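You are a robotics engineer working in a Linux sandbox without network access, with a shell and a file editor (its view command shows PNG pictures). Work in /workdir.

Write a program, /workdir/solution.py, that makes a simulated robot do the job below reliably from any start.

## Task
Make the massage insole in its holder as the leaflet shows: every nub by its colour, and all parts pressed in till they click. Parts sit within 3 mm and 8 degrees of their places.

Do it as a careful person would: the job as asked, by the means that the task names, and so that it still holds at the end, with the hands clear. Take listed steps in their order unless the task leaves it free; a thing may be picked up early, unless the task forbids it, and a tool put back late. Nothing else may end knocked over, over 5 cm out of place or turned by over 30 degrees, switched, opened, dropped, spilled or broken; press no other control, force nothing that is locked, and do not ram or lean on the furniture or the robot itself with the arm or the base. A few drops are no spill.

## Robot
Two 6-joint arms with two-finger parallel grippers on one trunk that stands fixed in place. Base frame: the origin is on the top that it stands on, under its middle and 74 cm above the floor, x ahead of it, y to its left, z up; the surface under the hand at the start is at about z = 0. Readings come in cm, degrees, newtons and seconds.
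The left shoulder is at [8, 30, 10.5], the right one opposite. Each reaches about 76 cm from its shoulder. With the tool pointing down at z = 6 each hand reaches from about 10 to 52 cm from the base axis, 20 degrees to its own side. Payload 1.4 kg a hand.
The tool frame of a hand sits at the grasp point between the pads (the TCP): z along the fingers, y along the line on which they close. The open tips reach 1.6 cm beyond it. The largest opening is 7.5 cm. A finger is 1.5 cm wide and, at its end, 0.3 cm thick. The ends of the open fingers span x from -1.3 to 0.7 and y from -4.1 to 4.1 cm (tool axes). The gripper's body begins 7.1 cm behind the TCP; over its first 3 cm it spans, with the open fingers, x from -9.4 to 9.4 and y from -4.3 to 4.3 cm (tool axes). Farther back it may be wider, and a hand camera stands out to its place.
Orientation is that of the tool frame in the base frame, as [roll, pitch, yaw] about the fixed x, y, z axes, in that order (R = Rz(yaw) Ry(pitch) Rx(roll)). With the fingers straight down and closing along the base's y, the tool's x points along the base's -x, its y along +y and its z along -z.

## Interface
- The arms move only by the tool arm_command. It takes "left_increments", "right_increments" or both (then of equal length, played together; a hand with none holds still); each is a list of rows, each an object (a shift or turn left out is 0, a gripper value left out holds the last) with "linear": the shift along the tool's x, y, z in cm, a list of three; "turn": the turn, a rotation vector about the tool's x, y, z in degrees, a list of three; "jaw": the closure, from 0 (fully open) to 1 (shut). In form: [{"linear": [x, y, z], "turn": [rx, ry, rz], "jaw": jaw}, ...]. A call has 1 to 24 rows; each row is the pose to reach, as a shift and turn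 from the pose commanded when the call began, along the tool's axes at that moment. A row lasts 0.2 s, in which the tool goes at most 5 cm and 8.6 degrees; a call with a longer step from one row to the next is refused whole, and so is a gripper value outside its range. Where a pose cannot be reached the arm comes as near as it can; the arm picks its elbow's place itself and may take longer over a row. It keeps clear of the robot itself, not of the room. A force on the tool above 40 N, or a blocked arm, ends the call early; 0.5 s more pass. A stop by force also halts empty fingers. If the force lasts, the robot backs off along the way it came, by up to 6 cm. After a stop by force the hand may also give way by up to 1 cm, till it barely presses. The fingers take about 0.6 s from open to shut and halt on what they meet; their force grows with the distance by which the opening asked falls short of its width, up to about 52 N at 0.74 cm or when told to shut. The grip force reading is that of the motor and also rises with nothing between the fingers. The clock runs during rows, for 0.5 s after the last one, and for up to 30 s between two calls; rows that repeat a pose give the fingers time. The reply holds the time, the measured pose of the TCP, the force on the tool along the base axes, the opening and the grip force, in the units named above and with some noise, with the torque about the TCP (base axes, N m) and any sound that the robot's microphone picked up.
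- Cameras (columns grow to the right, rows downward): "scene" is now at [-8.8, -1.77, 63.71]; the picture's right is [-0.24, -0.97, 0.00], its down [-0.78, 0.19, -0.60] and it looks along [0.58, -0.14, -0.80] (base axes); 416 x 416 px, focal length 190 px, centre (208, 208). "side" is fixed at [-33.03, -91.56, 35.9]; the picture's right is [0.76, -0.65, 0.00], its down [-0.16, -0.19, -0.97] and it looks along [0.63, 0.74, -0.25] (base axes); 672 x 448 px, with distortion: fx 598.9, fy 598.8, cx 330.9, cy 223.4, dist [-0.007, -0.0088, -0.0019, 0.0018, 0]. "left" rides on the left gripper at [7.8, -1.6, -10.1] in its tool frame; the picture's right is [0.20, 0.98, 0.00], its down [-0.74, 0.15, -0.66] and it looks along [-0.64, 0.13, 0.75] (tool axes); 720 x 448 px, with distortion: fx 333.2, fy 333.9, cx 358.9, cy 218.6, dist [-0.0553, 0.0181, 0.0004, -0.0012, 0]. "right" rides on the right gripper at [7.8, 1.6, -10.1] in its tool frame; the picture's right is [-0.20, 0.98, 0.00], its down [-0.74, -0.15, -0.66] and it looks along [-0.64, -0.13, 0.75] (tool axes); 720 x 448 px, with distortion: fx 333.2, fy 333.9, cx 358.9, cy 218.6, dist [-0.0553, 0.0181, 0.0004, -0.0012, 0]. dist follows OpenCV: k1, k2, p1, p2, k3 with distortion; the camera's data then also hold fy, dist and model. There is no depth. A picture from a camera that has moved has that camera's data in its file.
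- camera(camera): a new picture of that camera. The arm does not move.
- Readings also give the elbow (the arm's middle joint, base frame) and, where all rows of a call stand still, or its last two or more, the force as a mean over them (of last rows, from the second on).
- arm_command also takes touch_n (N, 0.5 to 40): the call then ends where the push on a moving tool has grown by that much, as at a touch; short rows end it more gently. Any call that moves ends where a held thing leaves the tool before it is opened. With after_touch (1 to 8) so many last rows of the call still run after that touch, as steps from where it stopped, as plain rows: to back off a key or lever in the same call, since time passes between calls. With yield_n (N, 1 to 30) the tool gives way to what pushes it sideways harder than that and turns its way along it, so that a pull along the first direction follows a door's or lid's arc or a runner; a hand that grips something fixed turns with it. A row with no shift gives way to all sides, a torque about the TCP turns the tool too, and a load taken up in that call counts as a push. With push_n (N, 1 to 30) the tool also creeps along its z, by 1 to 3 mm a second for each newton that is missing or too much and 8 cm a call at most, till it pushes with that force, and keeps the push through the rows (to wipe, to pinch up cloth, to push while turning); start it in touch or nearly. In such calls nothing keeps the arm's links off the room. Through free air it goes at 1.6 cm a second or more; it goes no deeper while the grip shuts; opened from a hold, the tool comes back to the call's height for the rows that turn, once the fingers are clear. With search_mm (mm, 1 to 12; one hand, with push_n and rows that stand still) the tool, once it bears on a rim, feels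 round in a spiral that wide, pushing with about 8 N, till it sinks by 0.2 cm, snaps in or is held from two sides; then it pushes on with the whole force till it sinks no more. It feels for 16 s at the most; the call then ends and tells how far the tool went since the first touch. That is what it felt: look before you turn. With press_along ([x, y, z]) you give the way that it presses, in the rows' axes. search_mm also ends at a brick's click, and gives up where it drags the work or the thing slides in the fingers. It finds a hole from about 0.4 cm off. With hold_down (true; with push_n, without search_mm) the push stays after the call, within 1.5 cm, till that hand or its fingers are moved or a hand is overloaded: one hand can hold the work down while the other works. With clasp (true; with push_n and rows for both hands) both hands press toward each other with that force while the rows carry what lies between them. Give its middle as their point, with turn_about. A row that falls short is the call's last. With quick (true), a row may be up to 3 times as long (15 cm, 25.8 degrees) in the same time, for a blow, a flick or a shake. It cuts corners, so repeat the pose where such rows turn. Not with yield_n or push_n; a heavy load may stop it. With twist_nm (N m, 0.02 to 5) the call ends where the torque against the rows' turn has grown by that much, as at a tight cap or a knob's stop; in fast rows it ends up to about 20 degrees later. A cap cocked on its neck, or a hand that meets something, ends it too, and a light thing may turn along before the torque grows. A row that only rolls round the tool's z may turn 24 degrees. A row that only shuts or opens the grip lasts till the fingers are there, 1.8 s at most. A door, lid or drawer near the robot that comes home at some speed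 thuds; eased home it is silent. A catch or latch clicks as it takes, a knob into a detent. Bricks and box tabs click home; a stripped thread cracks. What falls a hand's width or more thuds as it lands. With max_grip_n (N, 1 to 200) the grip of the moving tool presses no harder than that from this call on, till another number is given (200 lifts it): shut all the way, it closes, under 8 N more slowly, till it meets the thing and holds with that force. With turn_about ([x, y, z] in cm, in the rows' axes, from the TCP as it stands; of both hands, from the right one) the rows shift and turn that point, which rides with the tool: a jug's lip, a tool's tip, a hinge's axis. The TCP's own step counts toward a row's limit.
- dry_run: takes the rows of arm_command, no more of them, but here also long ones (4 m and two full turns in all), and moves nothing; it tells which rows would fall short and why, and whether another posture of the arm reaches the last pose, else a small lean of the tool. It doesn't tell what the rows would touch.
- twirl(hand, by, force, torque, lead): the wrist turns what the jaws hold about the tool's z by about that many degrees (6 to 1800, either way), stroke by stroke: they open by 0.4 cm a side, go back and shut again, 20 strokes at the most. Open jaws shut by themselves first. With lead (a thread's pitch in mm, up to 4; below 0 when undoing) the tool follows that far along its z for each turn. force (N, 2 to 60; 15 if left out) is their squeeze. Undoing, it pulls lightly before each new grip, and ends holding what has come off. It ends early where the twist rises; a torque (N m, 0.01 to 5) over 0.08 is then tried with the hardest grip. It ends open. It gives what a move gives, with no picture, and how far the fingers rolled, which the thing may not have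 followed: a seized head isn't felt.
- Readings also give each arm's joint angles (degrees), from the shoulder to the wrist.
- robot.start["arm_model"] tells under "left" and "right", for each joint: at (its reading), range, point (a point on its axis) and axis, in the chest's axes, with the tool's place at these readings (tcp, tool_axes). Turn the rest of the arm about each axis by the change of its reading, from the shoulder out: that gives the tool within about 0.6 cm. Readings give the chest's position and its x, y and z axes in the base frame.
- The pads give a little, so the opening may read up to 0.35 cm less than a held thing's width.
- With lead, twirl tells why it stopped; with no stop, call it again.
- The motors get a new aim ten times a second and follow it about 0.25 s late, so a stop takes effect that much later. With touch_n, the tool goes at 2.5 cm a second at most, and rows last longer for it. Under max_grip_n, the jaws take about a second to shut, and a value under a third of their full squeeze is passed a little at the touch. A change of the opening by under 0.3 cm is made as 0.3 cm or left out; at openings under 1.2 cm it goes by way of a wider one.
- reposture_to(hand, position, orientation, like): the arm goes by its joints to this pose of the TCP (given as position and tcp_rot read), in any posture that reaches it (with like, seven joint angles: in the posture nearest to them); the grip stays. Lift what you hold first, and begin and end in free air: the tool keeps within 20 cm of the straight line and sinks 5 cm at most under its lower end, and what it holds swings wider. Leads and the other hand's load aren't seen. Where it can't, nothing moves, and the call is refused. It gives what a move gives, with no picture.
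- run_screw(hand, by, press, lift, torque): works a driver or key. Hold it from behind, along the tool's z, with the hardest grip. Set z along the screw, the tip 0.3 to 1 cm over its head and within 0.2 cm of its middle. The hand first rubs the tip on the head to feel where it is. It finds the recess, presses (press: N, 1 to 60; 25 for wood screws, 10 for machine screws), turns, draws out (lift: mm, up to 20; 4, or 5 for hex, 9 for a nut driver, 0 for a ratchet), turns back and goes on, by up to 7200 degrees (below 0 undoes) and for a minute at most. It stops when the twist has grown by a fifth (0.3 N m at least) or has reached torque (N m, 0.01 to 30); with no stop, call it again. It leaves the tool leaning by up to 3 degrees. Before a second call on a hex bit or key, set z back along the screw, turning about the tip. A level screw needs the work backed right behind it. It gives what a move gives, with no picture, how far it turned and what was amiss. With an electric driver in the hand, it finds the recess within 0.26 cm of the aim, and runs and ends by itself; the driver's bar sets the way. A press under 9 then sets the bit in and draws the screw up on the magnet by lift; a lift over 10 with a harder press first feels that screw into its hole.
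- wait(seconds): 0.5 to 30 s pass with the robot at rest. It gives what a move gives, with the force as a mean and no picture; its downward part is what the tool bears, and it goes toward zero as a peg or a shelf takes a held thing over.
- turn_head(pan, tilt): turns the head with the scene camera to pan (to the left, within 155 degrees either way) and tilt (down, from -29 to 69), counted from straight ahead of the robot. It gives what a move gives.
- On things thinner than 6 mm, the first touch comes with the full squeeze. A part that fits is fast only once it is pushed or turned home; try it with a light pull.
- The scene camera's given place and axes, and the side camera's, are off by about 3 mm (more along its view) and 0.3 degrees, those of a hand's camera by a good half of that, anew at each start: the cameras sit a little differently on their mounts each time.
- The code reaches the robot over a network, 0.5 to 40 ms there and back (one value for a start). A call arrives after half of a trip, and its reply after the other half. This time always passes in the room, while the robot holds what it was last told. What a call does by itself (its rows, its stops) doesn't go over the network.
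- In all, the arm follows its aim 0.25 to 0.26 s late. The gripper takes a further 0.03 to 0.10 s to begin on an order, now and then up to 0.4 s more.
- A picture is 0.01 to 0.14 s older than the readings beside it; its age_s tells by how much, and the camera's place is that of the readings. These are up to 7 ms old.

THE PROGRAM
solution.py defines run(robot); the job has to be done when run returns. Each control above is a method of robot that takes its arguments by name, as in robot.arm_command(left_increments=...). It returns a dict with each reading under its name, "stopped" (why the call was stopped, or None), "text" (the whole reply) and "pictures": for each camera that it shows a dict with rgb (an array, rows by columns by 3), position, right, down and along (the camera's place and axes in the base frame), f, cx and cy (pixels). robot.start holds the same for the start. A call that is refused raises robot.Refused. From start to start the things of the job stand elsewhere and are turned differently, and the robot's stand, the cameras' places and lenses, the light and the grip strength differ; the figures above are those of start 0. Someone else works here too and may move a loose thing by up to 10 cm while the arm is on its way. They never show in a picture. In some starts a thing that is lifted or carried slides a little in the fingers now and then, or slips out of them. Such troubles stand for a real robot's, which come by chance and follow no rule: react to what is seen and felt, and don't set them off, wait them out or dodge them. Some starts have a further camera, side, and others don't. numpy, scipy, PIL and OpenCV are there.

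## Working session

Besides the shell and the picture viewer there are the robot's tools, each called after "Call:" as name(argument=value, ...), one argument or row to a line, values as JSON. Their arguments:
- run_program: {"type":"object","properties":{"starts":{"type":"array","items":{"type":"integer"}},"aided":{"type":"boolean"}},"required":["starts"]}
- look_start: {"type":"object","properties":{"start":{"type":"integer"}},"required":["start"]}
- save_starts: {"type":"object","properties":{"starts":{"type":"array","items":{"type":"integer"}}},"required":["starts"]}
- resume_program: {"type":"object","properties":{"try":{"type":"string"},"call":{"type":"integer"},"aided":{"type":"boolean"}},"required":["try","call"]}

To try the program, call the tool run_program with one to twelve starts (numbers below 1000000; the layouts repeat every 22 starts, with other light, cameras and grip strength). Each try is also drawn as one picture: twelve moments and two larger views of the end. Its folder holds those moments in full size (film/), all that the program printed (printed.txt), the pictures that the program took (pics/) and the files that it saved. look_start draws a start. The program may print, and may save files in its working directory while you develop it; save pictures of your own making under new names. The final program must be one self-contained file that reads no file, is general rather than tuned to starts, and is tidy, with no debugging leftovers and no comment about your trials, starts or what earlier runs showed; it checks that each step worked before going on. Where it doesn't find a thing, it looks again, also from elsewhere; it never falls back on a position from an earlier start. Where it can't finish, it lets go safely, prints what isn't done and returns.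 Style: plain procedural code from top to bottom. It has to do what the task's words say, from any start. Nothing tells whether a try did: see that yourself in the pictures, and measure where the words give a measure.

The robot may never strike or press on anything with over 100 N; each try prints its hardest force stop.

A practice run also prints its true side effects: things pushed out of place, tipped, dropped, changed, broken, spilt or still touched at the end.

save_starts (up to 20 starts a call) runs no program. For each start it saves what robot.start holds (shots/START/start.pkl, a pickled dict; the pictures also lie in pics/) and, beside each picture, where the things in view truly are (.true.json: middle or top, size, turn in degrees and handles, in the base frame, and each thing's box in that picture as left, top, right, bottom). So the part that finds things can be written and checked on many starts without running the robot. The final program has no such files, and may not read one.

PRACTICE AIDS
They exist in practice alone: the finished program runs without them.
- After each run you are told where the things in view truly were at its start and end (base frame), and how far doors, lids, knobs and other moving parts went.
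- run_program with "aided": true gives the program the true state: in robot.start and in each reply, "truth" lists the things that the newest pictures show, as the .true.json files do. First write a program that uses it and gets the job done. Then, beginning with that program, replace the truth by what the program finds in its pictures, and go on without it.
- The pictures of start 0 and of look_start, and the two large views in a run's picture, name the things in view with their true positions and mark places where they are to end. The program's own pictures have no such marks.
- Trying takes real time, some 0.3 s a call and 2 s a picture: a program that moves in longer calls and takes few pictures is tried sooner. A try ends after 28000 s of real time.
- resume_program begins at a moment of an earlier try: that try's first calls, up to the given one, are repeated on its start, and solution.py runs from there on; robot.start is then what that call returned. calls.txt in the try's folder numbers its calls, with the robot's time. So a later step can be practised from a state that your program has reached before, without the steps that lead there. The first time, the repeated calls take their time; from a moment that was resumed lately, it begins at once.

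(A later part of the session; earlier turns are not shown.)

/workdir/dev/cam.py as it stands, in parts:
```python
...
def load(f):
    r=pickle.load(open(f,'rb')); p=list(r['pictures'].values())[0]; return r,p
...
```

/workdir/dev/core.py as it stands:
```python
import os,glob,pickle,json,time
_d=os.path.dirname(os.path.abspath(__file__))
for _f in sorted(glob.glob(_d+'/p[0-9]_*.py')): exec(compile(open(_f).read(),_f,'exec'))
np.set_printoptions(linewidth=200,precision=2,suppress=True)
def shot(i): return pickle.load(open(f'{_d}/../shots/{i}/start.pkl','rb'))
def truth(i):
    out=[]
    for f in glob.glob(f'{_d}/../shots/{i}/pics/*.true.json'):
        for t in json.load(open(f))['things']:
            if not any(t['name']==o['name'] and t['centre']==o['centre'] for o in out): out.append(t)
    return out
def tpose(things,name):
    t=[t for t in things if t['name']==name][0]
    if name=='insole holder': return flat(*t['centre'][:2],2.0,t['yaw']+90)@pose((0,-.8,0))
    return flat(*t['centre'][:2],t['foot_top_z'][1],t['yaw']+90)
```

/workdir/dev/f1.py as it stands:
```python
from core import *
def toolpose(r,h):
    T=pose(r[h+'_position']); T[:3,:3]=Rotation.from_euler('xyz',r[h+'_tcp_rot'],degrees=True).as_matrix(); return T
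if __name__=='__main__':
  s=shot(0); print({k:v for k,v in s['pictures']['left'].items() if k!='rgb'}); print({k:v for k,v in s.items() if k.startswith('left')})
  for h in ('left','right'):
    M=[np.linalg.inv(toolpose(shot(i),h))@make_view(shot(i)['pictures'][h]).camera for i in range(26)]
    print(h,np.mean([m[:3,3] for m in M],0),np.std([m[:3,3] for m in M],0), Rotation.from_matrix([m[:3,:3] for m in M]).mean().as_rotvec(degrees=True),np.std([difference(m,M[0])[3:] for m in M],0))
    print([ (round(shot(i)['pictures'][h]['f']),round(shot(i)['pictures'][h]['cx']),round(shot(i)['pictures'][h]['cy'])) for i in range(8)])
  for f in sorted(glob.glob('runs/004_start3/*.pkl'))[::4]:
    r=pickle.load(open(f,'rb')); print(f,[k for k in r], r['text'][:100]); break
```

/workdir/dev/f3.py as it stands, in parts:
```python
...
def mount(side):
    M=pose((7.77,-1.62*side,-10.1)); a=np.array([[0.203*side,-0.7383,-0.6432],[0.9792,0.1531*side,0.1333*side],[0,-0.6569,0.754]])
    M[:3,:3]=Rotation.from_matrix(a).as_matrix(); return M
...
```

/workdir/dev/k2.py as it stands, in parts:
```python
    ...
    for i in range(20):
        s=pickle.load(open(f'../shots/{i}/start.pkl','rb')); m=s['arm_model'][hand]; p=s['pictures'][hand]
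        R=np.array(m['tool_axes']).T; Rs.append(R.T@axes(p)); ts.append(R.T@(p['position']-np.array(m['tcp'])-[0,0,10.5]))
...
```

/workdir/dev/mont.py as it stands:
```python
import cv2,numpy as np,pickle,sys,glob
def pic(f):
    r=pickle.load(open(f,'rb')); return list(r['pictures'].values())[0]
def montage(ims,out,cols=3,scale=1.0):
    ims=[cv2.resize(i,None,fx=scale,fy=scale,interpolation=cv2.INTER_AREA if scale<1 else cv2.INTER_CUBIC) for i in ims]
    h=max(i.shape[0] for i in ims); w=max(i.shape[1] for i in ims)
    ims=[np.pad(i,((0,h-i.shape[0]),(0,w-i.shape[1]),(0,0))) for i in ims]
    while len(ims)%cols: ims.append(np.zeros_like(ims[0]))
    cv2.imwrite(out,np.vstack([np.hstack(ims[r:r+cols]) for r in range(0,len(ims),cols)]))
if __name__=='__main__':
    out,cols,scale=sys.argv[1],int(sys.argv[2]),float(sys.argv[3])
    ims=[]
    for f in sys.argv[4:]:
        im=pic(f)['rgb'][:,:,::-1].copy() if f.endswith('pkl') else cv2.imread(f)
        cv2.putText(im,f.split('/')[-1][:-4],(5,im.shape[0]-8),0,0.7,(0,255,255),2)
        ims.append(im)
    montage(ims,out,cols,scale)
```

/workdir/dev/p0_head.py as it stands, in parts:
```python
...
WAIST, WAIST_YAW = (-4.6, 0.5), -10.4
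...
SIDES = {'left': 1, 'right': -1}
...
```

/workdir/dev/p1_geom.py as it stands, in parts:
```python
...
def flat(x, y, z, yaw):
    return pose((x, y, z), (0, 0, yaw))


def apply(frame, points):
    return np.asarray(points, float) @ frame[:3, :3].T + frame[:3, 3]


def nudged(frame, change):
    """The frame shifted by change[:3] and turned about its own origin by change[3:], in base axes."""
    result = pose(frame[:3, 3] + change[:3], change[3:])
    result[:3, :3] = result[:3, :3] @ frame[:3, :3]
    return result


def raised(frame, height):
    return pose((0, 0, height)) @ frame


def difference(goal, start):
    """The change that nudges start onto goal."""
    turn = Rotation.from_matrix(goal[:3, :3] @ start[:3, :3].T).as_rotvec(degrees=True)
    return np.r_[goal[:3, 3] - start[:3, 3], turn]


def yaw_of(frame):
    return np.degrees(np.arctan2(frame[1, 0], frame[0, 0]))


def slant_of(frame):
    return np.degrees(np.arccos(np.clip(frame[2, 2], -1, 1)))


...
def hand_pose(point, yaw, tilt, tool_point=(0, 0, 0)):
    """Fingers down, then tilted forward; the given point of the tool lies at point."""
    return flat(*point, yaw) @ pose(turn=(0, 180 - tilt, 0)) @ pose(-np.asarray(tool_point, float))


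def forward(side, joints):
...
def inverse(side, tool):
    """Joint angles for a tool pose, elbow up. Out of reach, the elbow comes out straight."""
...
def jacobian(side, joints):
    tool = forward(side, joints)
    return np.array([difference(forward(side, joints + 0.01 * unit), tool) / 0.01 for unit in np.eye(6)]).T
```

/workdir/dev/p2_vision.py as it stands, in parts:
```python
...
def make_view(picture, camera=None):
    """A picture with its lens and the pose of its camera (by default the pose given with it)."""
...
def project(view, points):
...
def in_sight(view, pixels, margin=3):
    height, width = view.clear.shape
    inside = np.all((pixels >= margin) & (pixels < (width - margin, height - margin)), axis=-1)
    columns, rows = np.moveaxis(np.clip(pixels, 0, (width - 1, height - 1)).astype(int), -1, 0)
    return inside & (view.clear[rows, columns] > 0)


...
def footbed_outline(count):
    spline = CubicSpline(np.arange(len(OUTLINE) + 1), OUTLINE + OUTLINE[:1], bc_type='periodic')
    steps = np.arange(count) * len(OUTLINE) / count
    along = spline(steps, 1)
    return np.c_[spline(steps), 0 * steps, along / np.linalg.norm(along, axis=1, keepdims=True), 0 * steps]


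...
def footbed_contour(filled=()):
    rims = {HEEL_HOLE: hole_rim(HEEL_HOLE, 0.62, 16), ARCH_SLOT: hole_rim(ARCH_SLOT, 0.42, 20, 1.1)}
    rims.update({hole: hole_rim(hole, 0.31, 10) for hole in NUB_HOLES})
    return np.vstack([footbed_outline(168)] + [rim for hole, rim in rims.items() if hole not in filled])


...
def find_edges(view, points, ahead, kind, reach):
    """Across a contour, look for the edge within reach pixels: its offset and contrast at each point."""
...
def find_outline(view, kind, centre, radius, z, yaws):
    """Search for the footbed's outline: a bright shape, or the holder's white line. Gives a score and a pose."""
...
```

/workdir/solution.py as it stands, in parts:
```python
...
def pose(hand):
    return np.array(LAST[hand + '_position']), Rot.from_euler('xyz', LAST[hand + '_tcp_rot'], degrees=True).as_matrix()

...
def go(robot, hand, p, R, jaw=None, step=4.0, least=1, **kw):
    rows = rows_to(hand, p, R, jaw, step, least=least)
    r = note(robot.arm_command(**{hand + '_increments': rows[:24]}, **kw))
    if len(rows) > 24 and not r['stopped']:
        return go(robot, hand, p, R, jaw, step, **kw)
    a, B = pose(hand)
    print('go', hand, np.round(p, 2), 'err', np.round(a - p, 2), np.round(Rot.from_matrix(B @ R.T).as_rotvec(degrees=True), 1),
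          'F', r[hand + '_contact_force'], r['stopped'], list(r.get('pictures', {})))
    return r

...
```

```bash
cd /workdir; cat > dev/f4.py <<'E'
from core import *
from f3 import mount
V=np.array([(0.3,6.44,-4.7),(0.82,4.38,-1.35),(0.8,3.96,1.27),(0.55,3.75,1.5),(-0.4,3.75,1.5),(-4.1,3.75,-3.8)])
def contour(V):
    rows=[]
    for s in (1,-1):
        W=(V*[1,s,1])[::s]
        for a,b in zip(W[:-1],W[1:]):
            n=int(np.clip(np.linalg.norm(b-a)/0.15,2,1e3)) if 0 else NS[len(rows)%5 if s==1 else 4-len(rows)%5]
            t=(np.arange(n)[:,None]+.5)/n
            rows.append(np.c_[a+t*(b-a),np.tile((b-a)/np.linalg.norm(b-a),(n,1))])
    return np.vstack(rows)
NS=[12,12,3,4,20]
views=[make_view(shot(i)['pictures'][h],mount(s)) for i in range(26) for h,s in (('left',1),('right',-1))]
sides=[1,-1]*26
for it in range(6):
    C=contour(V); A=[];B=[];ch=[];sh=[]
    for v,s in zip(views,sides):
        r=fit(v,lambda e:C,np.eye(4),[.2]*3+[.2]*3,'dark',(10,6,4,2,2)); d=difference(r.pose,np.eye(4)); ch.append(d*[1,s,1,s,1,s]); sh.append(r.share)
        px,ac,off,con=find_edges(v,apply(r.pose,C[:,:3]),apply(r.pose,C[:,:3]+.05*C[:,3:]),'dark',3)
        J=[]
        for k in range(V.size):
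            W=V.copy(); W.flat[k]+=.01
            J.append(np.sum((project(v,apply(r.pose,contour(W)[:,:3]))-px)*ac,1)/.01)
        w=np.clip((con-.02)/.08,0,1)/(1+off**2); A.append(np.array(J).T*w[:,None]); B.append(off*w)
    A=np.vstack(A);B=np.concatenate(B); ch=np.array(ch)
    dV=np.linalg.solve(A.T@A+np.eye(V.size)*3000,A.T@B)
    V=apply(nudged(np.eye(4),ch.mean(0)*[1,0,1,0,1,0]),V+dV.reshape(-1,3))
    print(it,np.mean(sh).round(2),np.min(sh).round(2),ch.mean(0),ch.std(0),np.abs(ch).max(0))
print(V); print(np.sqrt(np.diag(r.covariance)))
print(ch[:12]); print(np.array(sh))
E
python3 dev/f4.py
```

```text
0 0.68 0.63 [-0.06 -0.05  0.15 -0.03 -0.19 -0.02] [0.15 0.11 0.15 0.09 0.08 0.09] [0.36 0.3  0.55 0.26 0.33 0.26]
1 0.77 0.68 [-0.01 -0.05  0.02 -0.05 -0.05  0.04] [0.15 0.11 0.16 0.09 0.07 0.08] [0.3  0.3  0.45 0.25 0.22 0.23]
2 0.81 0.75 [-0.   -0.05  0.02 -0.04 -0.02  0.09] [0.15 0.11 0.16 0.08 0.08 0.07] [0.31 0.3  0.44 0.2  0.19 0.24]
3 0.84 0.77 [ 0.   -0.05 -0.   -0.07 -0.01  0.1 ] [0.15 0.11 0.16 0.08 0.08 0.07] [0.31 0.3  0.42 0.23 0.23 0.3 ]
4 0.88 0.81 [ 0.   -0.05 -0.   -0.1  -0.    0.11] [0.15 0.11 0.16 0.08 0.09 0.07] [0.31 0.3  0.42 0.26 0.25 0.32]
5 0.89 0.81 [ 0.   -0.05 -0.   -0.11  0.01  0.1 ] [0.15 0.11 0.16 0.08 0.08 0.08] [0.31 0.3  0.43 0.27 0.24 0.33]
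[[ 0.31  6.41 -4.55]
 [ 0.78  4.42 -1.4 ]
 [ 0.73  3.96  1.39]
 [ 0.53  3.76  1.55]
 [-0.55  3.7   1.38]
 [-4.42  3.83 -3.44]]
[0.01 0.01 0.01 0.11 0.11 0.13]
[[-0.22 -0.12  0.09 -0.06  0.02  0.12]
 [-0.11  0.06  0.19 -0.17  0.08  0.19]
 [-0.01 -0.19  0.17 -0.18  0.09  0.22]
 [ 0.21 -0.23 -0.11 -0.01 -0.02 -0.01]
 [ 0.05 -0.15  0.15  0.05 -0.06  0.1 ]
 [ 0.13 -0.23 -0.33 -0.07 -0.02  0.02]
 [-0.23 -0.05  0.27 -0.17  0.12  0.15]
 [ 0.11 -0.01 -0.13 -0.   -0.14  0.  ]
 [ 0.16 -0.11 -0.1  -0.06 -0.24  0.16]
 [-0.18 -0.01  0.16 -0.15 -0.04  0.05]
 [ 0.2  -0.07 -0.27 -0.01 -0.09  0.05]
 [-0.3   0.02  0.43 -0.21  0.07  0.08]]
[0.9  0.89 0.9  0.89 0.81 0.89 0.9  0.89 0.85 0.9  0.82 0.89 0.91 0.9  0.89 0.89 0.82 0.88 0.9  0.9  0.89 0.89 0.87 0.91 0.89 0.89 0.91 0.89 0.88 0.9  0.89 0.87 0.89 0.89 0.89 0.86 0.89 0.89 0.89
 0.89 0.89 0.87 0.89 0.88 0.89 0.88 0.88 0.88 0.85 0.91 0.89 0.91]
```

```bash
cd /workdir; cat > dev/l1.py <<'E'
from core import *
from f1 import toolpose
log,_=pickle.load(open('runs/005_start3/steps.pkl','rb'))
D=[]
for hand,kind,p,R,L in log:
    T=np.eye(4);T[:3,:3]=R;T[:3,3]=p; s=SIDES[hand]
    D.append((kind,inverse(s,T),inverse(s,toolpose(L,hand)),np.delete(L[hand+'_joint angles'],2),s))
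print('joint reading vs inverse',np.std([d[2]-d[3] for d in D],0),np.mean([d[2]-d[3] for d in D[:51]],0),np.mean([d[2]-d[3] for d in D[-51:]],0))
for blk in range(3):
  E=D[51*blk:51*blk+51]
  for j in range(6):
    up=[];dn=[]
    for a,b in zip(E[:-1],E[1:]):
        dq=b[2][j]-a[2][j]
        if dq>.25: up.append(b[1][j]-b[2][j])
        if dq<-.25: dn.append(b[1][j]-b[2][j])
    print(blk,j,'up %.2f %.2f  down %.2f %.2f'%(np.mean(up),np.std(up),np.mean(dn),np.std(dn)),len(up),len(dn))
lag=np.array([.3,.6,.65,.5,.45,.38])
for w in (0,.3,.6,1):
    err=[]
    for k,(kind,c,r,_,s) in enumerate(D):
        if kind=='rep': slack=c-r
        else:
            aim=pr+slack+c-pc; pred=np.clip(pr,aim-lag,aim+lag)
            if kind=='move': err.append(r-pred)
            slack=aim-r; moved=np.abs(r-pr)>.2
            slack=np.where(moved,w*slack+(1-w)*lag*np.sign(r-pr),slack)
        pr,pc=r,c
    print(w,np.sqrt(np.mean(np.square(err),0)))
for k in range(27,50): print(D[k][0],D[k][1]-D[26][1],D[k][2]-D[26][2])
E
python3 dev/l1.py
```

```text
joint reading vs inverse [0.04 0.05 0.08 0.06 0.05 0.05] [-0.01  0.05  0.07 -0.11  0.01 -0.  ] [ 0.    0.04  0.07 -0.12  0.01  0.  ]
0 0 up 0.24 0.13  down -0.19 0.23 18 14
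0 1 up 0.40 0.13  down -0.45 0.12 10 18
0 2 up 0.51 0.14  down -0.68 0.18 21 9
0 3 up 0.16 0.37  down -0.48 0.25 10 21
0 4 up 0.41 0.12  down -0.39 0.16 9 10
0 5 up 0.35 0.16  down -0.33 0.21 16 17
1 0 up 0.28 0.09  down -0.25 0.14 14 10
1 1 up 0.79 0.24  down -0.77 0.38 17 9
1 2 up 0.47 0.37  down -0.75 0.35 13 16
1 3 up 0.51 0.26  down -0.43 0.30 12 17
1 4 up 0.44 0.14  down -0.37 0.14 12 11
1 5 up 0.38 0.12  down -0.35 0.13 10 11
2 0 up 0.37 0.13  down -0.24 0.18 16 17
2 1 up 0.46 0.21  down -0.50 0.09 22 7
2 2 up 0.22 0.43  down -0.70 0.18 9 19
2 3 up 0.47 0.18  down -0.31 0.12 17 10
2 4 up 0.50 0.17  down -0.46 0.17 15 10
2 5 up 0.43 0.18  down -0.37 0.20 21 16
0 [0.17 0.31 0.32 0.32 0.17 0.2 ]
0.3 [0.15 0.27 0.27 0.26 0.16 0.18]
0.6 [0.15 0.24 0.25 0.22 0.15 0.17]
1 [0.14 0.22 0.26 0.21 0.13 0.16]
move [ 0.49 -0.43  0.27  0.19  0.03  0.43] [ 0.12 -0.07 -0.02  0.18 -0.23 -0.07]
move [ 0.99 -0.86  0.53  0.37  0.06  0.86] [ 0.56 -0.51  0.16  0.34 -0.18  0.06]
move [ 1.49 -1.28  0.78  0.56  0.1   1.3 ] [ 0.74 -0.65  0.14  0.89 -0.34  0.24]
wait [ 1.49 -1.28  0.78  0.56  0.1   1.3 ] [ 0.74 -0.66  0.12  0.91 -0.34  0.24]
move [ 2.   -1.7   1.03  0.75  0.13  1.75] [ 1.35 -1.    0.06  1.28 -0.35  0.81]
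move [ 2.52 -2.12  1.27  0.95  0.17  2.2 ] [ 1.96 -1.57  0.2   1.2  -0.29  1.47]
move [ 3.05 -2.53  1.51  1.14  0.21  2.67] [ 2.41 -2.03  0.42  1.4  -0.44  1.9 ]
move [ 3.59 -2.94  1.74  1.33  0.25  3.14] [ 2.88 -2.39  0.69  1.47 -0.42  2.25]
move [ 4.13 -3.34  1.96  1.53  0.3   3.61] [ 3.48 -2.97  0.98  1.63 -0.35  2.73]
move [ 4.68 -3.74  2.18  1.72  0.34  4.1 ] [ 4.24 -3.35  1.22  1.83 -0.41  3.45]
move [ 5.24 -4.13  2.39  1.92  0.39  4.59] [ 5.07 -3.84  1.46  1.95 -0.23  4.23]
move [ 5.17 -4.16  2.95  1.27  0.39  4.28] [ 5.03 -3.9   1.97  1.91 -0.22  4.12]
move [ 5.09 -4.18  3.5   0.61  0.39  3.97] [ 4.75 -4.04  2.6   1.63 -0.34  3.85]
wait [ 5.09 -4.18  3.5   0.61  0.39  3.97] [ 4.76 -3.98  2.57  1.7  -0.38  3.77]
move [ 5.01 -4.2   4.05 -0.05  0.38  3.67] [ 4.82 -4.02  3.18  1.04 -0.28  3.73]
move [ 4.93 -4.21  4.6  -0.71  0.38  3.36] [ 4.73 -4.03  3.45  0.49 -0.37  3.35]
move [ 4.85 -4.22  5.14 -1.37  0.37  3.05] [ 4.71 -4.08  4.33 -0.22 -0.32  2.96]
move [ 4.77 -4.22  5.69 -2.03  0.37  2.74] [ 4.64 -4.04  4.46 -0.68 -0.34  2.79]
move [ 4.69 -4.21  6.22 -2.7   0.36  2.42] [ 4.6  -4.08  5.15 -1.4  -0.37  2.37]
move [ 4.61 -4.21  6.76 -3.37  0.35  2.11] [ 4.48 -4.05  5.65 -2.11 -0.33  1.87]
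move [ 4.53 -4.19  7.29 -4.04  0.34  1.8 ] [ 4.18 -4.01  6.25 -2.64 -0.43  1.59]
move [ 4.45 -4.17  7.83 -4.72  0.33  1.49] [ 4.26 -4.02  6.62 -3.38 -0.38  1.37]
move [ 4.37 -4.15  8.35 -5.4   0.32  1.18] [ 4.15 -3.99  7.38 -4.34 -0.33  0.88]
```

```bash
cd /workdir; cat > dev/p3_arm.py <<'E'


# ---------------------------------------------------------------- the arms
# The joints trail their command by LAG, and truly stand off their readings by offsets that are learnt from pictures.

class Trouble(Exception):
    """A step can't be done."""


def read(arm, reply):
    tool = pose(reply[arm.name + '_position'])
    tool[:3, :3] = Rotation.from_euler('xyz', reply[arm.name + '_tcp_rot'], degrees=True).as_matrix()
    arm.joints, arm.gap, arm.reply = inverse(arm.side, tool), reply[arm.name + '_finger_gap'], reply


def make_arm(robot, name):
    side = SIDES[name]
    mount = pose(np.multiply(CAMERA_PLACE, (1, side, 1)))
    mount[:3, :3] = Rotation.from_matrix(np.multiply(CAMERA_AXES, [[side, 1, 1], [1, side, side], [side, 1, 1]])).as_matrix()
    arm = SimpleNamespace(robot=robot, name=name, side=side, mount=mount, offsets=np.zeros(6), synced=False,
                          covariance=np.diag(np.square([0.3, 0.5, 0.7, 2.0, 2.0, 3.0])))
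    read(arm, robot.start)
    arm.aim = arm.joints
    return arm


def hand(arm):
    """The true pose of the tool, as far as it is known."""
    return forward(arm.side, arm.joints + arm.offsets)


def lag(joints):
    return LAG + (0, np.clip((joints[1] - 30) / 100, 0, 0.4), 0, 0, 0, 0)


def send(arm, aims, jaw=None, **options):
    """Command a row for each set of joint angles."""
    back, rows = np.linalg.inv(forward(arm.side, arm.aim)), []
    for aim in aims:
        step = difference(back @ forward(arm.side, aim), np.eye(4))
        rows.append({'linear': step[:3].tolist(), 'turn': step[3:].tolist()})
        if jaw is not None:
            rows[-1]['jaw'] = float(jaw)
    before = arm.joints
    reply = arm.robot.arm_command(**{arm.name + '_increments': rows}, **options)
    read(arm, reply)
    arm.aim = aims[-1]
    if reply['stopped'] or 'push_n' in options:
        arm.aim, arm.synced = arm.joints + np.clip(arm.joints - before, -LAG, LAG), False
    return reply


def path(arm, start, goal, pace):
    """Poses from start to goal that swing round the arm's base, at most pace apart."""
    base = pose((6, 30 * arm.side, 0))
    first, last = (complex(*(frame - base)[:2, 3]) for frame in (start, goal))
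    swing = np.degrees(np.angle(last / first))

    def swung(share):
        return base @ flat(0, 0, 0, swing * share) @ np.linalg.inv(base)

    change = difference(swung(-1) @ goal, start)
    length = np.hypot(np.linalg.norm(change[:3]), np.radians(swing) * max(abs(first), abs(last)))
    turn = np.linalg.norm(change[3:] + (0, 0, swing))
    count = int(max(length / pace, turn / 5.5)) + 1
    shares = np.arange(1, count + 1) / count
    if count > 2:
        shares = np.r_[shares[:-1], 1 - 0.35 / count, 1]
    return [swung(share) @ nudged(start, change * share) for share in shares]


def drive(arm, goal, jaw=None, pace=3.2, **options):
    """Go to a pose, each joint's command leading it by its lag."""
    joints, slack, aims = arm.joints, arm.aim - arm.joints, []
    for frame in path(arm, hand(arm), goal, pace):
        wanted = inverse(arm.side, frame) - arm.offsets
        slack = np.clip(slack + 6 * (wanted - joints), -lag(wanted), lag(wanted))
        joints = wanted
        aims.append(wanted + slack)
    for first in range(0, len(aims), 24):
        reply = send(arm, aims[first:first + 24], jaw, **options)
        if reply['stopped']:
            break
    return reply


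def synchronise(arm):
    """Contacts leave the commanded pose unknown. In free air, command a known one."""
    if not arm.synced:
        aim = forward(arm.side, arm.aim)
        orientation = Rotation.from_matrix(aim[:3, :3]).as_euler('xyz', degrees=True)
        read(arm, arm.robot.reposture_to(hand=arm.name, position=aim[:3, 3].tolist(), orientation=orientation.tolist(),
                                         like=arm.reply[arm.name + '_joint angles']))
        arm.synced = True


def travel(arm, goal, jaw=None, height=8.0):
    """Rise, cross over the work, and come down to a pose in free air."""
    here = hand(arm)
    stops = [raised(here, height - here[2, 3])] if here[2, 3] < height - 1 else []
    stops += [raised(goal, height - goal[2, 3])] if goal[2, 3] < height - 1 else []
    for stop in stops + [goal]:
        if drive(arm, stop, jaw if stop is goal else None)['stopped']:
            raise Trouble(f'the {arm.name} arm is blocked')
        if hand(arm)[2, 3] > height - 1.5:
            synchronise(arm)


def trim(arm, goal, point, tolerance=0.06, height_tolerance=0.1, tries=6):
    """Bring a point of the tool onto its place in the goal pose, moving as few joints as possible."""
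    for _ in range(tries):
        tool = hand(arm)
        miss = apply(goal, point) - apply(tool, point)
        turn = difference(goal, tool)[3:]
        if np.hypot(*miss[:2]) < tolerance and abs(miss[2]) < height_tolerance and abs(turn[2]) < 10 * tolerance:
            return True
        slopes = jacobian(arm.side, arm.joints + arm.offsets)
        slopes[:3] += np.cross(np.radians(slopes[3:]).T, tool[:3, :3] @ point).T
        weights = np.array([1, 1, 0.1 / height_tolerance, 0.01, 0.01, 0.05])
        best = None
        for chosen in ([4], [3], [5], [3, 4], [4, 5], [3, 5], [3, 4, 5], [2, 3, 4], [1, 3, 4], [0, 3, 4, 5],
                       [2, 3, 4, 5], [1, 2, 3, 4], [0, 1, 2, 3, 4, 5]):
            block, step = weights[:, None] * slopes[:, chosen], np.zeros(6)
            step[chosen] = np.linalg.lstsq(block, weights * np.r_[miss, turn], rcond=None)[0]
            cost = np.sum((weights * (np.r_[miss, turn] - slopes @ step)) ** 2) + np.sum((0.15 * block) ** 2)
            if best is None or cost < best[0]:
                best = cost, step
        step = best[1]
        slack = np.clip(arm.aim - arm.joints + 10 * step, -lag(arm.joints), lag(arm.joints))
        if send(arm, [np.where(step == 0, arm.aim, arm.joints + step + slack)])['stopped']:
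            break
    return False


def jaw_for(gap):
    return float(np.clip(1 - gap / 7.5, 0, 1))


def set_jaw(arm, gap, **options):
    return send(arm, [arm.aim], jaw_for(gap), **options)


def finger_contour():
    rows = []
    for side in (1, -1):
        corners = np.multiply(FINGER, (1, side, 1))[::side]
        for first, last, count in zip(corners, corners[1:], [12, 12, 3, 4, 20][::side]):
            along = (last - first) / np.linalg.norm(last - first)
            rows += [np.r_[first + (last - first) * (k + 0.5) / count, along] for k in range(count)]
    return np.array(rows)


def calibrate_camera(arm):
    """Find how the camera sits on the hand from the outline of the wide open fingers."""
    view, contour = make_view(arm.robot.camera(camera=arm.name)['pictures'][arm.name], arm.mount), finger_contour()
    found = fit(view, lambda eye: contour, np.eye(4), [0.2] * 6, 'dark', (12, 8, 5, 3, 2, 2))
    if found.share > 0.65:
        arm.mount = np.linalg.inv(found.pose) @ arm.mount
    return found.share > 0.65


def hide(view, points, margin=4):
    """Mark the part of the picture that a convex thing covers."""
    hull = cv2.convexHull(project(view, points).astype(np.int32))
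    cv2.fillConvexPoly(view.clear, hull, 0)
    cv2.polylines(view.clear, [hull], True, 0, 2 * margin)


def look(arm):
    view = make_view(arm.robot.camera(camera=arm.name)['pictures'][arm.name], hand(arm) @ arm.mount)
    finger = np.array(FINGER + FINGER_ROOT) - (0, (7.5 - arm.gap) / 2, 0)
    for side in (1, -1):
        hide(view, apply(hand(arm), finger * (1, side, 1)))
    view.clear[335:, 80:640] = 0
    return view


def learn(arm, found, z):
    """Learn the joint offsets from a thing that lies level at height z. Gives its pose as then seen."""
    local = np.linalg.inv(hand(arm)) @ found.pose

    def misfit(offsets):
        frame = forward(arm.side, arm.joints + offsets) @ local
        return np.r_[frame[2, 3] - z, np.degrees([-frame[1, 2], frame[0, 2]])]

    slopes = np.array([misfit(arm.offsets + 0.01 * unit) - misfit(arm.offsets) for unit in np.eye(6)]).T / 0.01
    arm.covariance = arm.covariance + np.eye(6) * 0.05 ** 2
    noise = 0.12 ** 2 * slopes @ slopes.T + 4 * found.covariance[2:5, 2:5] + np.diag([0.03, 0.1, 0.1]) ** 2
    gain = arm.covariance @ slopes.T @ np.linalg.inv(slopes @ arm.covariance @ slopes.T + noise)
    arm.offsets = arm.offsets - gain @ misfit(arm.offsets)
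    arm.covariance = arm.covariance - gain @ slopes @ arm.covariance
    return hand(arm) @ local
E
python3 - <<'E'
import re
p='/workdir/dev/p0_head.py'; s=open(p).read()
s+='''LAG = np.array([0.28, 0.45, 0.62, 0.48, 0.45, 0.38])

# The left hand's camera (its right, down and along as columns) and the open fingers' outline, in the tool frame.
CAMERA_PLACE = (7.77, -1.62, -10.1)
CAMERA_AXES = [[0.203, -0.7383, -0.6432], [0.9792, 0.1531, 0.1333], [0.0, -0.6569, 0.754]]
FINGER = [(0.31, 6.41, -4.55), (0.78, 4.42, -1.4), (0.73, 3.96, 1.39), (0.53, 3.76, 1.55), (-0.55, 3.7, 1.38),
          (-4.42, 3.83, -3.44)]
FINGER_ROOT = [(1.4, 6.0, -6.8), (1.6, 3.75, -6.0), (-4.6, 3.75, -6.0)]
'''
open(p,'w').write(s)
E
cat > dev/tail.py <<'E'


# ================================================================ development logging
import pickle as _pickle, time as _time
np.set_printoptions(linewidth=200, precision=2, suppress=True)
_log = open('log.txt', 'w', buffering=1)
_count = [0]
def say(*a):
    print(*a, file=_log)
_send, _fit, _look, _learn, _trim = send, fit, look, learn, trim
_calls = [0]
def send(arm, aims, jaw=None, **options):
    r = _send(arm, aims, jaw, **options)
    t = r['text']
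    extra = [l for l in t.split('\n') if not l.startswith(('left_', 'right_', 'chest', 'head', 'time', 'truth'))]
    say('  send t=%.1f' % r['time'], arm.name, len(aims), jaw if jaw is None else round(jaw, 2), options or '', 'at', hand(arm)[:3, 3], 'slack', arm.aim - arm.joints, 'F', r[arm.name + '_contact_force'], 'gap', arm.gap, r[arm.name + '_finger_force'], r['stopped'] or '', ' | '.join(extra)[:400])
    return r
def look(arm):
    v = _look(arm)
    _count[0] += 1
    v.index = _count[0]
    _pickle.dump(dict(rgb=v.rgb.astype(np.uint8), camera=v.camera, clear=np.packbits(v.clear), focal=v.focal, centre=v.centre, dist=v.dist, hand=hand(arm), gap=arm.gap, name=arm.name, joints=arm.joints, offsets=arm.offsets), open('v%03d.pkl' % v.index, 'wb'))
    say('LOOK', v.index, arm.name)
    return v
def fit(view, shape, guess, spread, kind, *a, **k):
    r = _fit(view, shape, guess, spread, kind, *a, **k)
    say('  fit', getattr(view, 'index', '-'), kind, 'n', r.count, 'share %.2f' % r.share, 'at', r.pose[:3, 3], 'yaw %.1f slant %.1f' % (yaw_of(r.pose), slant_of(r.pose)), 'moved', difference(r.pose, guess), 'sd', np.sqrt(np.diag(r.covariance)))
    if hasattr(view, 'index'):
        c = shape(apply(np.linalg.inv(r.pose), view.camera[:3, 3]))
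        px = project(view, apply(r.pose, c[:, :3]))
        _pickle.dump(px[in_sight(view, px)], open('v%03d.fits' % view.index, 'ab'))
    return r
def learn(arm, found, z):
    p = _learn(arm, found, z)
    say('  learn', arm.name, arm.offsets, 'left over z %.2f slant %.2f' % (p[2, 3] - z, slant_of(p)))
    return p
def trim(arm, goal, point, *a, **k):
    ok = _trim(arm, goal, point, *a, **k)
    say('  trim', ok, apply(goal, point) - apply(hand(arm), point), difference(goal, hand(arm))[3:])
    return ok
E
cat > dev/show.py <<'E'
import sys,os
from core import *
from mont import montage
def load(run,i):
    d=pickle.load(open(f'{run}/v{i:03d}.pkl','rb')); rgb=d['rgb'].astype(np.float32)
    v=SimpleNamespace(**d); v.rgb=rgb; v.grey=rgb.mean(2); v.clear=np.unpackbits(d['clear']).reshape(rgb.shape[:2]); return v
def draw(run,i,zoom=1,crop=None,marks=True):
    v=load(run,i); im=v.rgb.astype(np.uint8)[:,:,::-1].copy()
    g=min(2.0,150/np.percentile(im,90)); im=np.clip(im*max(g,1),0,255).astype(np.uint8)
    x0,y0,x1,y1=crop or (0,0,im.shape[1],im.shape[0])
    im=cv2.resize(im[y0:y1,x0:x1],None,fx=zoom,fy=zoom,interpolation=cv2.INTER_CUBIC)
    f=f'{run}/v{i:03d}.fits'; k=0
    if marks and os.path.exists(f):
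        f=open(f,'rb')
        while True:
            try: px=pickle.load(f)
            except EOFError: break
            for p in px: cv2.circle(im,tuple((((p-(x0,y0)+.5)*zoom-.5)*16).astype(int).tolist()),12,[(0,0,255),(0,255,0),(255,0,255),(255,255,0)][k%4],-1,cv2.LINE_AA,4)
            k+=1
    cv2.putText(im,str(i),(5,im.shape[0]-8),0,0.7,(0,255,255),2); return im
if __name__=='__main__':
    # show.py run cols zoom crop|- idx...
    run=sorted(glob.glob(f'/workdir/runs/{sys.argv[1]}*'))[-1]; crop=None if sys.argv[4]=='-' else (240,60,480,260) if sys.argv[4]=='tip' else tuple(map(int,sys.argv[4].split(',')))
    montage([draw(run,int(i.rstrip('n')),float(sys.argv[3]),crop,not i.endswith('n')) for i in sys.argv[5:]],'/workdir/tmp/a.png',int(sys.argv[2]))
E
cat > dev/build.sh <<'E'
#!/bin/bash
# build.sh [extra files...]: the parts, then the extra files
cd /workdir/dev; cat p[0-9]_*.py "$@" > ../solution.py; python3 -m py_compile ../solution.py && wc -l ../solution.py
E
chmod +x dev/build.sh
cat > dev/ex4.py <<'E'

def tpose(things, name):
    t = [t for t in things if t['name'] == name][0]
    if name == 'insole holder': return flat(*t['centre'][:2], 2.0, t['yaw'] + 90) @ pose((0, -.8, 0))
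    return flat(*t['centre'][:2], t['foot_top_z'][1], t['yaw'] + 90)

def sight(arm, view, guess, kind, z, first=False):
    contour = footbed_contour() if kind == 'bright' else footbed_outline(168) * [.99, .985, 1, 1, 1, 1]
    if first:
        score, guess = find_outline(view, kind, guess[:2, 3], 4, z, yaw_of(guess) + np.arange(-8, 9, 2))
        say('score', score)
        r = fit(view, lambda e: contour, guess, [1, 1, 1, 3, 3, 3], kind, (25, 18, 12, 8, 5, 3, 2, 2))
    else:
        r = fit(view, lambda e: contour, guess, [.5, .5, .5, 1, 1, 1], kind)
    return learn(arm, r, z)

def run(robot):
    T = robot.start['truth']
    bed, holder = tpose(T, 'moulded footbed'), tpose(T, 'insole holder')
    left, right = make_arm(robot, 'left'), make_arm(robot, 'right')
    for arm in (left, right):
        synchronise(arm)
        p = robot.camera(camera=arm.name)['pictures'][arm.name]
        say('given mount', (np.linalg.inv(hand(arm)) @ make_view(p).camera)[:3, 3], difference(np.linalg.inv(hand(arm)) @ make_view(p).camera, arm.mount))
        calibrate_camera(arm)
    arm = left if holder[1, 3] > 0 else right
    def grasp(frame, tilt=0):
        return frame @ hand_pose((*WAIST, -0.62), WAIST_YAW, tilt, (0.1, 0, 1.6))
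    # look at the holder, then the footbed
    travel(arm, hand_pose(apply(holder, (3, 0, 15)), yaw_of(holder), 5), height=12)
    holder = sight(arm, look(arm), holder, 'line', 2.0, True)
    travel(arm, hand_pose(apply(bed, (3, 0, 15)), yaw_of(bed), 5), height=12)
    bed = sight(arm, look(arm), bed, 'bright', 2.5, True)
    travel(arm, raised(grasp(bed), 3))
    bed = sight(arm, look(arm), bed, 'bright', 2.5)
    trim(arm, raised(grasp(bed), 3), (0, 0, 1.6), 0.15, 0.5)
    drive(arm, grasp(bed), pace=1.2)
    trim(arm, grasp(bed), (0, 0, 1.6), 0.12, 0.08)
    bed = sight(arm, look(arm), bed, 'bright', 2.5)
    trim(arm, grasp(bed), (0, 0, 1.6), 0.12, 0.08)
    held = np.linalg.inv(hand(arm)) @ bed
    set_jaw(arm, 0)
    look(arm)
    drive(arm, raised(hand(arm), 5), pace=1.5)
    contour = footbed_contour()
    r = fit(look(arm), lambda e: contour, hand(arm) @ held, [.3, .3, .3, 2, 2, 2], 'bright')
    held = np.linalg.inv(hand(arm)) @ r.pose
    goal = holder @ pose((0, 0, 0.8)) @ np.linalg.inv(held)
    for dy, dz in ((-8 * arm.side * -1, 4), (0, 4), (0, 1.8)):
        travel(arm, pose((0, dy, dz)) @ goal, height=6)
        view = look(arm)
        r = fit(view, lambda e: contour, hand(arm) @ held, [.3, .3, .3, 2, 2, 2], 'bright')
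        held = np.linalg.inv(hand(arm)) @ r.pose
        o = footbed_outline(60)[:, :3]
        cv2.fillPoly(view.clear, [project(view, apply(r.pose, o * 1.04)).astype(np.int32)], 0)
        if dy: holder = sight(arm, view, holder, 'line', 2.0)
        else: fit(view, lambda e: footbed_outline(168) * [.99, .985, 1, 1, 1, 1], holder, [.3, .3, .2, .4, .4, 1], 'line')
        goal = holder @ pose((0, 0, 0.8)) @ np.linalg.inv(held)
    trim(arm, raised(goal, 1.8), held[:3, 3], 0.05, 0.4)
    drive(arm, raised(goal, 0.8), pace=0.5)
    trim(arm, raised(goal, 0.8), held[:3, 3], 0.05, 0.4, tries=2)
    look(arm)
    drive(arm, raised(goal, -0.3), pace=0.4)
    look(arm)
    set_jaw(arm, 7.5)
    look(arm)
    drive(arm, raised(hand(arm), 4), pace=1.5)
    travel(arm, hand_pose(apply(holder, (3, 0, 15)), yaw_of(holder), 5), height=12)
    sight(arm, look(arm), raised(holder, .8), 'bright', 2.8)
E
dev/build.sh tail.py ex4.py
```

```text
619 ../solution.py
```

Call:
run_program(
  starts=[3,0],
  aided=true,
)

```text
start 3: the program crashed; ended at 4 s after 9 calls; force stops 0; side effects: none; picture: runs/006_start3/film.png
truly, at the start (base frame, cm): insole holder middle [30.6, 5.7, 1.5], turned -91.0 degrees; moulded footbed middle [31.9, 25.9, 2.1], turned -92.0 degrees; heel cushion middle [25.3, 38.9, 1.9], turned -92.0 degrees; arch support middle [37.3, 38.5, 2.1], turned -92.0 degrees; black massage nub middle [27.7, -13.5, 2.1], turned -91.0 degrees; yellow massage nub middle [39.7, -13.7, 2.1], turned -91.0 degrees; blue massage nub middle [21.7, -13.4, 2.1], turned -91.0 degrees; black massage nub middle [33.5, -19.6, 2.1], turned -91.0 degrees; yellow massage nub middle [27.5, -19.5, 2.1], turned -91.0 degrees; yellow massage nub middle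 [21.5, -19.4, 2.1], turned -91.0 degrees; blue massage nub middle [33.4, -25.6, 2.1], turned -91.0 degrees; blue massage nub middle [27.4, -25.5, 2.1], turned -91.0 degrees; black massage nub middle [21.4, -25.4, 2.1], turned -91.0 degrees; black massage nub middle [33.7, -13.6, 2.1], turned -91.0 degrees; footbed board middle [32.1, 31.7, 0.9], turned -92.0 degrees; nub board middle [30.5, -21.1, 0.9], turned -91.0 degrees
truly, at the end (base frame, cm): insole holder middle [30.6, 5.7, 1.5], turned -91.0 degrees; moulded footbed middle [31.9, 25.9, 2.1], turned -92.0 degrees; heel cushion middle [25.3, 38.9, 1.9], turned -92.0 degrees; arch support middle [37.3, 38.5, 2.1], turned -92.0 degrees; black massage nub middle [27.7, -13.5, 2.1], turned -91.0 degrees; yellow massage nub middle [39.7, -13.7, 2.1], turned -91.0 degrees; blue massage nub middle [21.7, -13.4, 2.1], turned -91.0 degrees; black massage nub middle [33.5, -19.6, 2.1], turned -91.0 degrees; yellow massage nub middle [27.5, -19.5, 2.1], turned -91.0 degrees; yellow massage nub middle [21.5, -19.4, 2.1], turned -91.0 degrees; blue massage nub middle [33.4, -25.6, 2.1], turned -91.0 degrees; blue massage nub middle [27.4, -25.5, 2.1], turned -91.0 degrees; black massage nub middle [21.4, -25.4, 2.1], turned -91.0 degrees; black massage nub middle [33.7, -13.6, 2.1], turned -91.0 degrees; nub board middle [30.5, -21.1, 0.9], turned -91.0 degrees; massage insole leaflet middle [59.3, 8.1, 13.3], turned -91.0 degrees
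Traceback (most recent call last):
  File "solution.py", line 582, in run
    travel(arm, hand_pose(apply(bed, (3, 0, 15)), yaw_of(bed), 5), height=12)
    ~~~~~~^^^^^^^^^^^^^^^^^^^^^^^^^^^^^^^^^^^^^^^^^^^^^^^^^^^^^^^^^^^^^^^^^^^
  File "solution.py", line 421, in travel
    if drive(arm, stop, jaw if stop is goal else None)['stopped']:
       ~~~~~^^^^^^^^^^^^^^^^^^^^^^^^^^^^^^^^^^^^^^^^^^
  File "solution.py", line 399, in drive
    reply = send(arm, aims[first:first + 24], jaw, **options)
  File "solution.py", line 523, in send
    r = _send(arm, aims, jaw, **options)
  File "solution.py", line 363, in send
    reply = arm.robot.arm_command(**{arm.name + '_increments': rows}, **options)
Refused: row 1 steps farther than a row can; nothing moved

start 0: the program crashed; ended at 8 s after 11 calls; force stops 0; side effects: none; picture: runs/006_start0/film.png
truly, at the start (base frame, cm): insole holder middle [31.5, -19.1, 1.5], turned -87.0 degrees; moulded footbed middle [30.6, 7.5, 2.1], turned -93.0 degrees; heel cushion middle [24.3, 20.7, 1.9], turned -93.0 degrees; arch support middle [36.3, 20.0, 2.1], turned -93.0 degrees; black massage nub middle [26.2, -33.5, 2.1], turned -89.0 degrees; yellow massage nub middle [38.2, -33.4, 2.1], turned -89.0 degrees; blue massage nub middle [20.2, -33.6, 2.1], turned -89.0 degrees; black massage nub middle [32.3, -39.4, 2.1], turned -89.0 degrees; yellow massage nub middle [26.3, -39.5, 2.1], turned -89.0 degrees; yellow massage nub middle [20.3, -39.6, 2.1], turned -89.0 degrees; blue massage nub middle [32.3, -45.4, 2.1], turned -89.0 degrees; blue massage nub middle [26.3, -45.5, 2.1], turned -89.0 degrees; black massage nub middle [20.3, -45.6, 2.1], turned -89.0 degrees; black massage nub middle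 [32.2, -33.4, 2.1], turned -89.0 degrees; footbed board middle [30.9, 13.3, 0.9], turned -93.0 degrees; work t-shirt middle [30.2, 48.2, 4.8], its own corners (two of the hem, then the upper outer ends) [[31.1, 38.8, 0.8], [28.3, 49.2, 0.6], [43.1, 40.1, 1.6], [24.3, 41.3, 0.5]], the middle of its top edge [33.5, 59.2, 0.8], 12% lying open
truly, at the end (base frame, cm): insole holder middle [31.5, -19.1, 1.5], turned -87.0 degrees; moulded footbed middle [30.6, 7.5, 2.1], turned -93.0 degrees; heel cushion middle [24.3, 20.7, 1.9], turned -93.0 degrees; arch support middle [36.3, 20.0, 2.1], turned -93.0 degrees; black massage nub middle [26.2, -33.5, 2.1], turned -89.0 degrees; yellow massage nub middle [38.2, -33.4, 2.1], turned -89.0 degrees; blue massage nub middle [20.2, -33.6, 2.1], turned -89.0 degrees; black massage nub middle [32.3, -39.4, 2.1], turned -89.0 degrees; yellow massage nub middle [26.3, -39.5, 2.1], turned -89.0 degrees; yellow massage nub middle [20.3, -39.6, 2.1], turned -89.0 degrees; blue massage nub middle [32.3, -45.4, 2.1], turned -89.0 degrees; blue massage nub middle [26.3, -45.5, 2.1], turned -89.0 degrees; black massage nub middle [20.3, -45.6, 2.1], turned -89.0 degrees; black massage nub middle [32.2, -33.4, 2.1], turned -89.0 degrees; footbed board middle [30.9, 13.3, 0.9], turned -93.0 degrees; work t-shirt middle [30.2, 48.2, 4.8], its own corners (two of the hem, then the upper outer ends) [[31.1, 38.8, 0.8], [28.3, 49.2, 0.6], [43.1, 40.1, 1.6], [24.3, 41.3, 0.5]], the middle of its top edge [33.5, 59.2, 0.8], 12% lying open
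Traceback (most recent call last):
  File "solution.py", line 584, in run
    travel(arm, raised(grasp(bed), 3))
    ~~~~~~^^^^^^^^^^^^^^^^^^^^^^^^^^^^
  File "solution.py", line 421, in travel
    if drive(arm, stop, jaw if stop is goal else None)['stopped']:
       ~~~~~^^^^^^^^^^^^^^^^^^^^^^^^^^^^^^^^^^^^^^^^^^
  File "solution.py", line 399, in drive
    reply = send(arm, aims[first:first + 24], jaw, **options)
  File "solution.py", line 523, in send
    r = _send(arm, aims, jaw, **options)
  File "solution.py", line 363, in send
    reply = arm.robot.arm_command(**{arm.name + '_increments': rows}, **options)
Refused: row 1 steps farther than a row can; nothing moved
```

```bash
cd /workdir; cat runs/006_start3/log.txt runs/006_start0/log.txt | cut -c1-330; python3 - <<'E'
p='/workdir/dev/p3_arm.py'; s=open(p).read()
a=s.index('def send('); b=s.index('def path(')
s=s[:a]+'''def send(arm, aims, jaw=None, **options):
    """Command the sets of joint angles in turn, with rows between them where they lie far apart."""
    steps = []
    for first, last in zip([arm.aim] + aims, aims):
        change = difference(forward(arm.side, last), forward(arm.side, first))
        count = int(max(np.linalg.norm(change[:3]) / 4.6, np.linalg.norm(change[3:]) / 8)) + 1
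        steps += list(np.linspace(first, last, count + 1)[1:])
    for first in range(0, len(steps), 24):
        back, before, rows = np.linalg.inv(forward(arm.side, arm.aim)), arm.joints, []
        for arm.aim in steps[first:first + 24]:
            step = difference(back @ forward(arm.side, arm.aim), np.eye(4))
            rows.append({'linear': step[:3].tolist(), 'turn': step[3:].tolist()} | ({} if jaw is None else {'jaw': jaw}))
        reply = arm.robot.arm_command(**{arm.name + '_increments': rows}, **options)
        read(arm, reply)
        if reply['stopped'] or 'push_n' in options:
            arm.aim, arm.synced = arm.joints + np.clip(arm.joints - before, -LAG, LAG), False
            break
    return reply


'''+s[b:]
s=s.replace('''    for first in range(0, len(aims), 24):
        reply = send(arm, aims[first:first + 24], jaw, **options)
        if reply['stopped']:
            break
    return reply
''','''    return send(arm, aims, jaw, **options)
''')
open(p,'w').write(s)
E
dev/build.sh tail.py ex4.py
```

```text
given mount [  7.79  -1.65 -10.14] [ 0.02 -0.03 -0.04 -0.08 -0.   -0.03]
  fit - dark n 93 share 0.91 at [-0.23 -0.05  0.28] yaw 0.1 slant 0.2 moved [-0.23 -0.05  0.28 -0.16  0.1   0.15] sd [0.01 0.01 0.01 0.11 0.11 0.13]
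given mount [  7.83   1.67 -10.01] [ 0.06  0.05  0.09 -0.14 -0.03 -0.05]
  fit - dark n 92 share 0.90 at [ 0.11  0.01 -0.13] yaw -0.0 slant 0.2 moved [ 0.11  0.01 -0.13 -0.   -0.19 -0.01] sd [0.01 0.01 0.01 0.11 0.11 0.12]
  send t=4.1 left 10 None  at [36.    9.09 15.87] slack [ 7.51  2.18 -6.04  3.71  1.35  7.67] F [-2.9, 2.5, -2.0] gap 7.5 0.1  left hand out of reach, approached as far as the arm can: row 8 (row 8: joint 4 at its end (1 is at the shoulder); short by 2.1 cm and 0.0 degrees) | left joints allow a turn about the tool's z of: [10.0
LOOK 1 left
score 0.5519646576472691
  fit 1 line n 75 share 1.00 at [30.64  3.9   2.3 ] yaw 0.3 slant 1.7 moved [ 0.06 -0.01  0.3  -1.51  0.74  1.33] sd [0.07 0.05 0.17 1.37 0.98 0.5 ]
  learn left [ 0.    0.11  0.14 -0.09  1.11 -0.14] left over z 0.01 slant 0.56
given mount [  7.72  -1.67 -10.15] [-0.05 -0.05 -0.05 -0.04 -0.03 -0.11]
  fit - dark n 92 share 0.90 at [-0.22 -0.12  0.09] yaw 0.1 slant 0.1 moved [-0.22 -0.12  0.09 -0.03  0.05  0.09] sd [0.01 0.01 0.01 0.12 0.12 0.12]
given mount [ 7.84  1.59 -9.94] [ 0.07 -0.03  0.16 -0.04 -0.09 -0.06]
  fit - dark n 91 share 0.89 at [-0.12 -0.06  0.19] yaw -0.2 slant 0.2 moved [-0.12 -0.06  0.19  0.18  0.07 -0.19] sd [0.01 0.01 0.01 0.12 0.12 0.13]
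  send t=6.3 right 19 None  at [ 34.32 -19.78  16.73] slack [ 0.28 -0.49 -0.02  0.46  0.53  0.26] F [4.0, 1.2, 1.8] gap 7.5 0.1  right joints allow a turn about the tool's z of: [100.0, -140.0]
LOOK 1 right
score 0.6549018451145717
  fit 1 line n 98 share 1.00 at [ 32.47 -19.93   1.88] yaw 1.3 slant 2.6 moved [-0.07 -0.04 -0.12 -1.36 -2.23  0.31] sd [0.05 0.01 0.08 0.98 0.67 0.16]
  learn right [-0.    0.06  0.12  1.12 -1.15  0.14] left over z -0.07 slant 0.92
  send t=7.8 right 11 None  at [ 35.9  -11.63  17.03] slack [ 22.01  31.18 -49.71  18.59   3.    25.87] F [1.2, 0.3, 0.1] gap 7.5 0.0  right hand out of reach, approached as far as the arm can: row 4 (row 4: joint 4 at its end (1 is at the shoulder); short by 1.8 cm and 0.0 degrees) | right joints allow a turn about the tool's z
LOOK 2 right
score 0.5299328054700579
  fit 2 bright n 126 share 1.00 at [31.07  8.15  2.55] yaw -5.0 slant 0.6 moved [-0.33  0.25  0.05  0.   -0.62 -2.03] sd [0.02 0.04 0.06 0.18 0.18 0.13]
  learn right [ 0.    0.1   0.1   1.63 -1.32 -0.08] left over z 0.06 slant 0.15
618 ../solution.py
```

```bash
cd /workdir; python3 - <<'E'
import sys; sys.path.insert(0,'dev')
from core import *
m=shot(0)['arm_model']
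for h in ('left','right'): print([j['range'] for j in (m[h]['joints'] if 'joints' in m[h] else m[h])])
p='/workdir/dev/p3_arm.py'; s=open(p).read()
s=s.replace('''def lag(joints):''','''def margin(arm, frame):
    """How far from its end the most strained joint stays at a pose."""
    joints = inverse(arm.side, frame) - arm.offsets
    return min(np.min(joints - JOINT_LOW), np.min(JOINT_HIGH - joints))


def bearing(arm, point):
    return np.degrees(np.arctan2(point[1] - 30 * arm.side, point[0] - 6))


def within_reach(arm, frame):
    """The pose, with the fingers leant away from the arm's base as far as it takes to reach it."""
    angle = np.radians(bearing(arm, frame[:3, 3]))
    leant = [nudged(frame, lean * np.array([0, 0, 0, np.sin(angle), -np.cos(angle), 0])) for lean in range(0, 40, 2)]
    return max(leant, key=lambda option: min(margin(arm, option), 2))


def viewpoint(arm, target, distance, yaw=None):
    """A pose from which the hand's camera sees the target above the fingertips."""
    yaw = bearing(arm, target) if yaw is None else yaw
    options = [hand_pose(target, yaw, tilt, apply(arm.mount, (0, -0.3 * distance, 0.95 * distance)))
               for tilt in range(-10, 41, 5)]
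    return max(options, key=lambda option: min(margin(arm, option), 3))


def lag(joints):''')
s=s.replace('''    for frame in path(arm, hand(arm), goal, pace):
        wanted = inverse(arm.side, frame) - arm.offsets''','''    for frame in path(arm, hand(arm), goal, pace):
        if margin(arm, frame) < 0:
            frame = within_reach(arm, frame)
        wanted = inverse(arm.side, frame) - arm.offsets''')
open(p,'w').write(s)
p='/workdir/dev/tail.py'; s=open(p).read()
s=s.replace("'time', 'truth'))","'time', 'truth', 'left joints allow', 'right joints allow'))")
open(p,'w').write(s)
p='/workdir/dev/ex4.py'; s=open(p).read()
s=s.replace("hand_pose(apply(holder, (3, 0, 15)), yaw_of(holder), 5), height=12","viewpoint(arm, holder[:3, 3], 27), height=11").replace("hand_pose(apply(bed, (3, 0, 15)), yaw_of(bed), 5), height=12","viewpoint(arm, bed[:3, 3], 27), height=11")
s=s.replace("    def grasp(frame, tilt=0):","""    def grasp(frame, tilt=None):
        if tilt is None: tilt = max(range(0, 30, 2), key=lambda t: min(3, *[margin(arm, raised(grasp(f, t), 4)) for f in (bed0, holder0)]))""").replace("    left, right = make","    bed0, holder0 = bed, raised(holder, .8)\n    left, right = make").replace("(0.1, 0, 1.6))","(0.1 + 0.5 * min(tilt / 10, 1), 0, 1.6))")
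open(p,'w').write(s)
E
dev/build.sh tail.py ex4.py
```

```text
618 ../solution.pyTraceback (most recent call last):
  File "<stdin>", line 4, in <module>
TypeError: string indices must be integers, not 'str'
```

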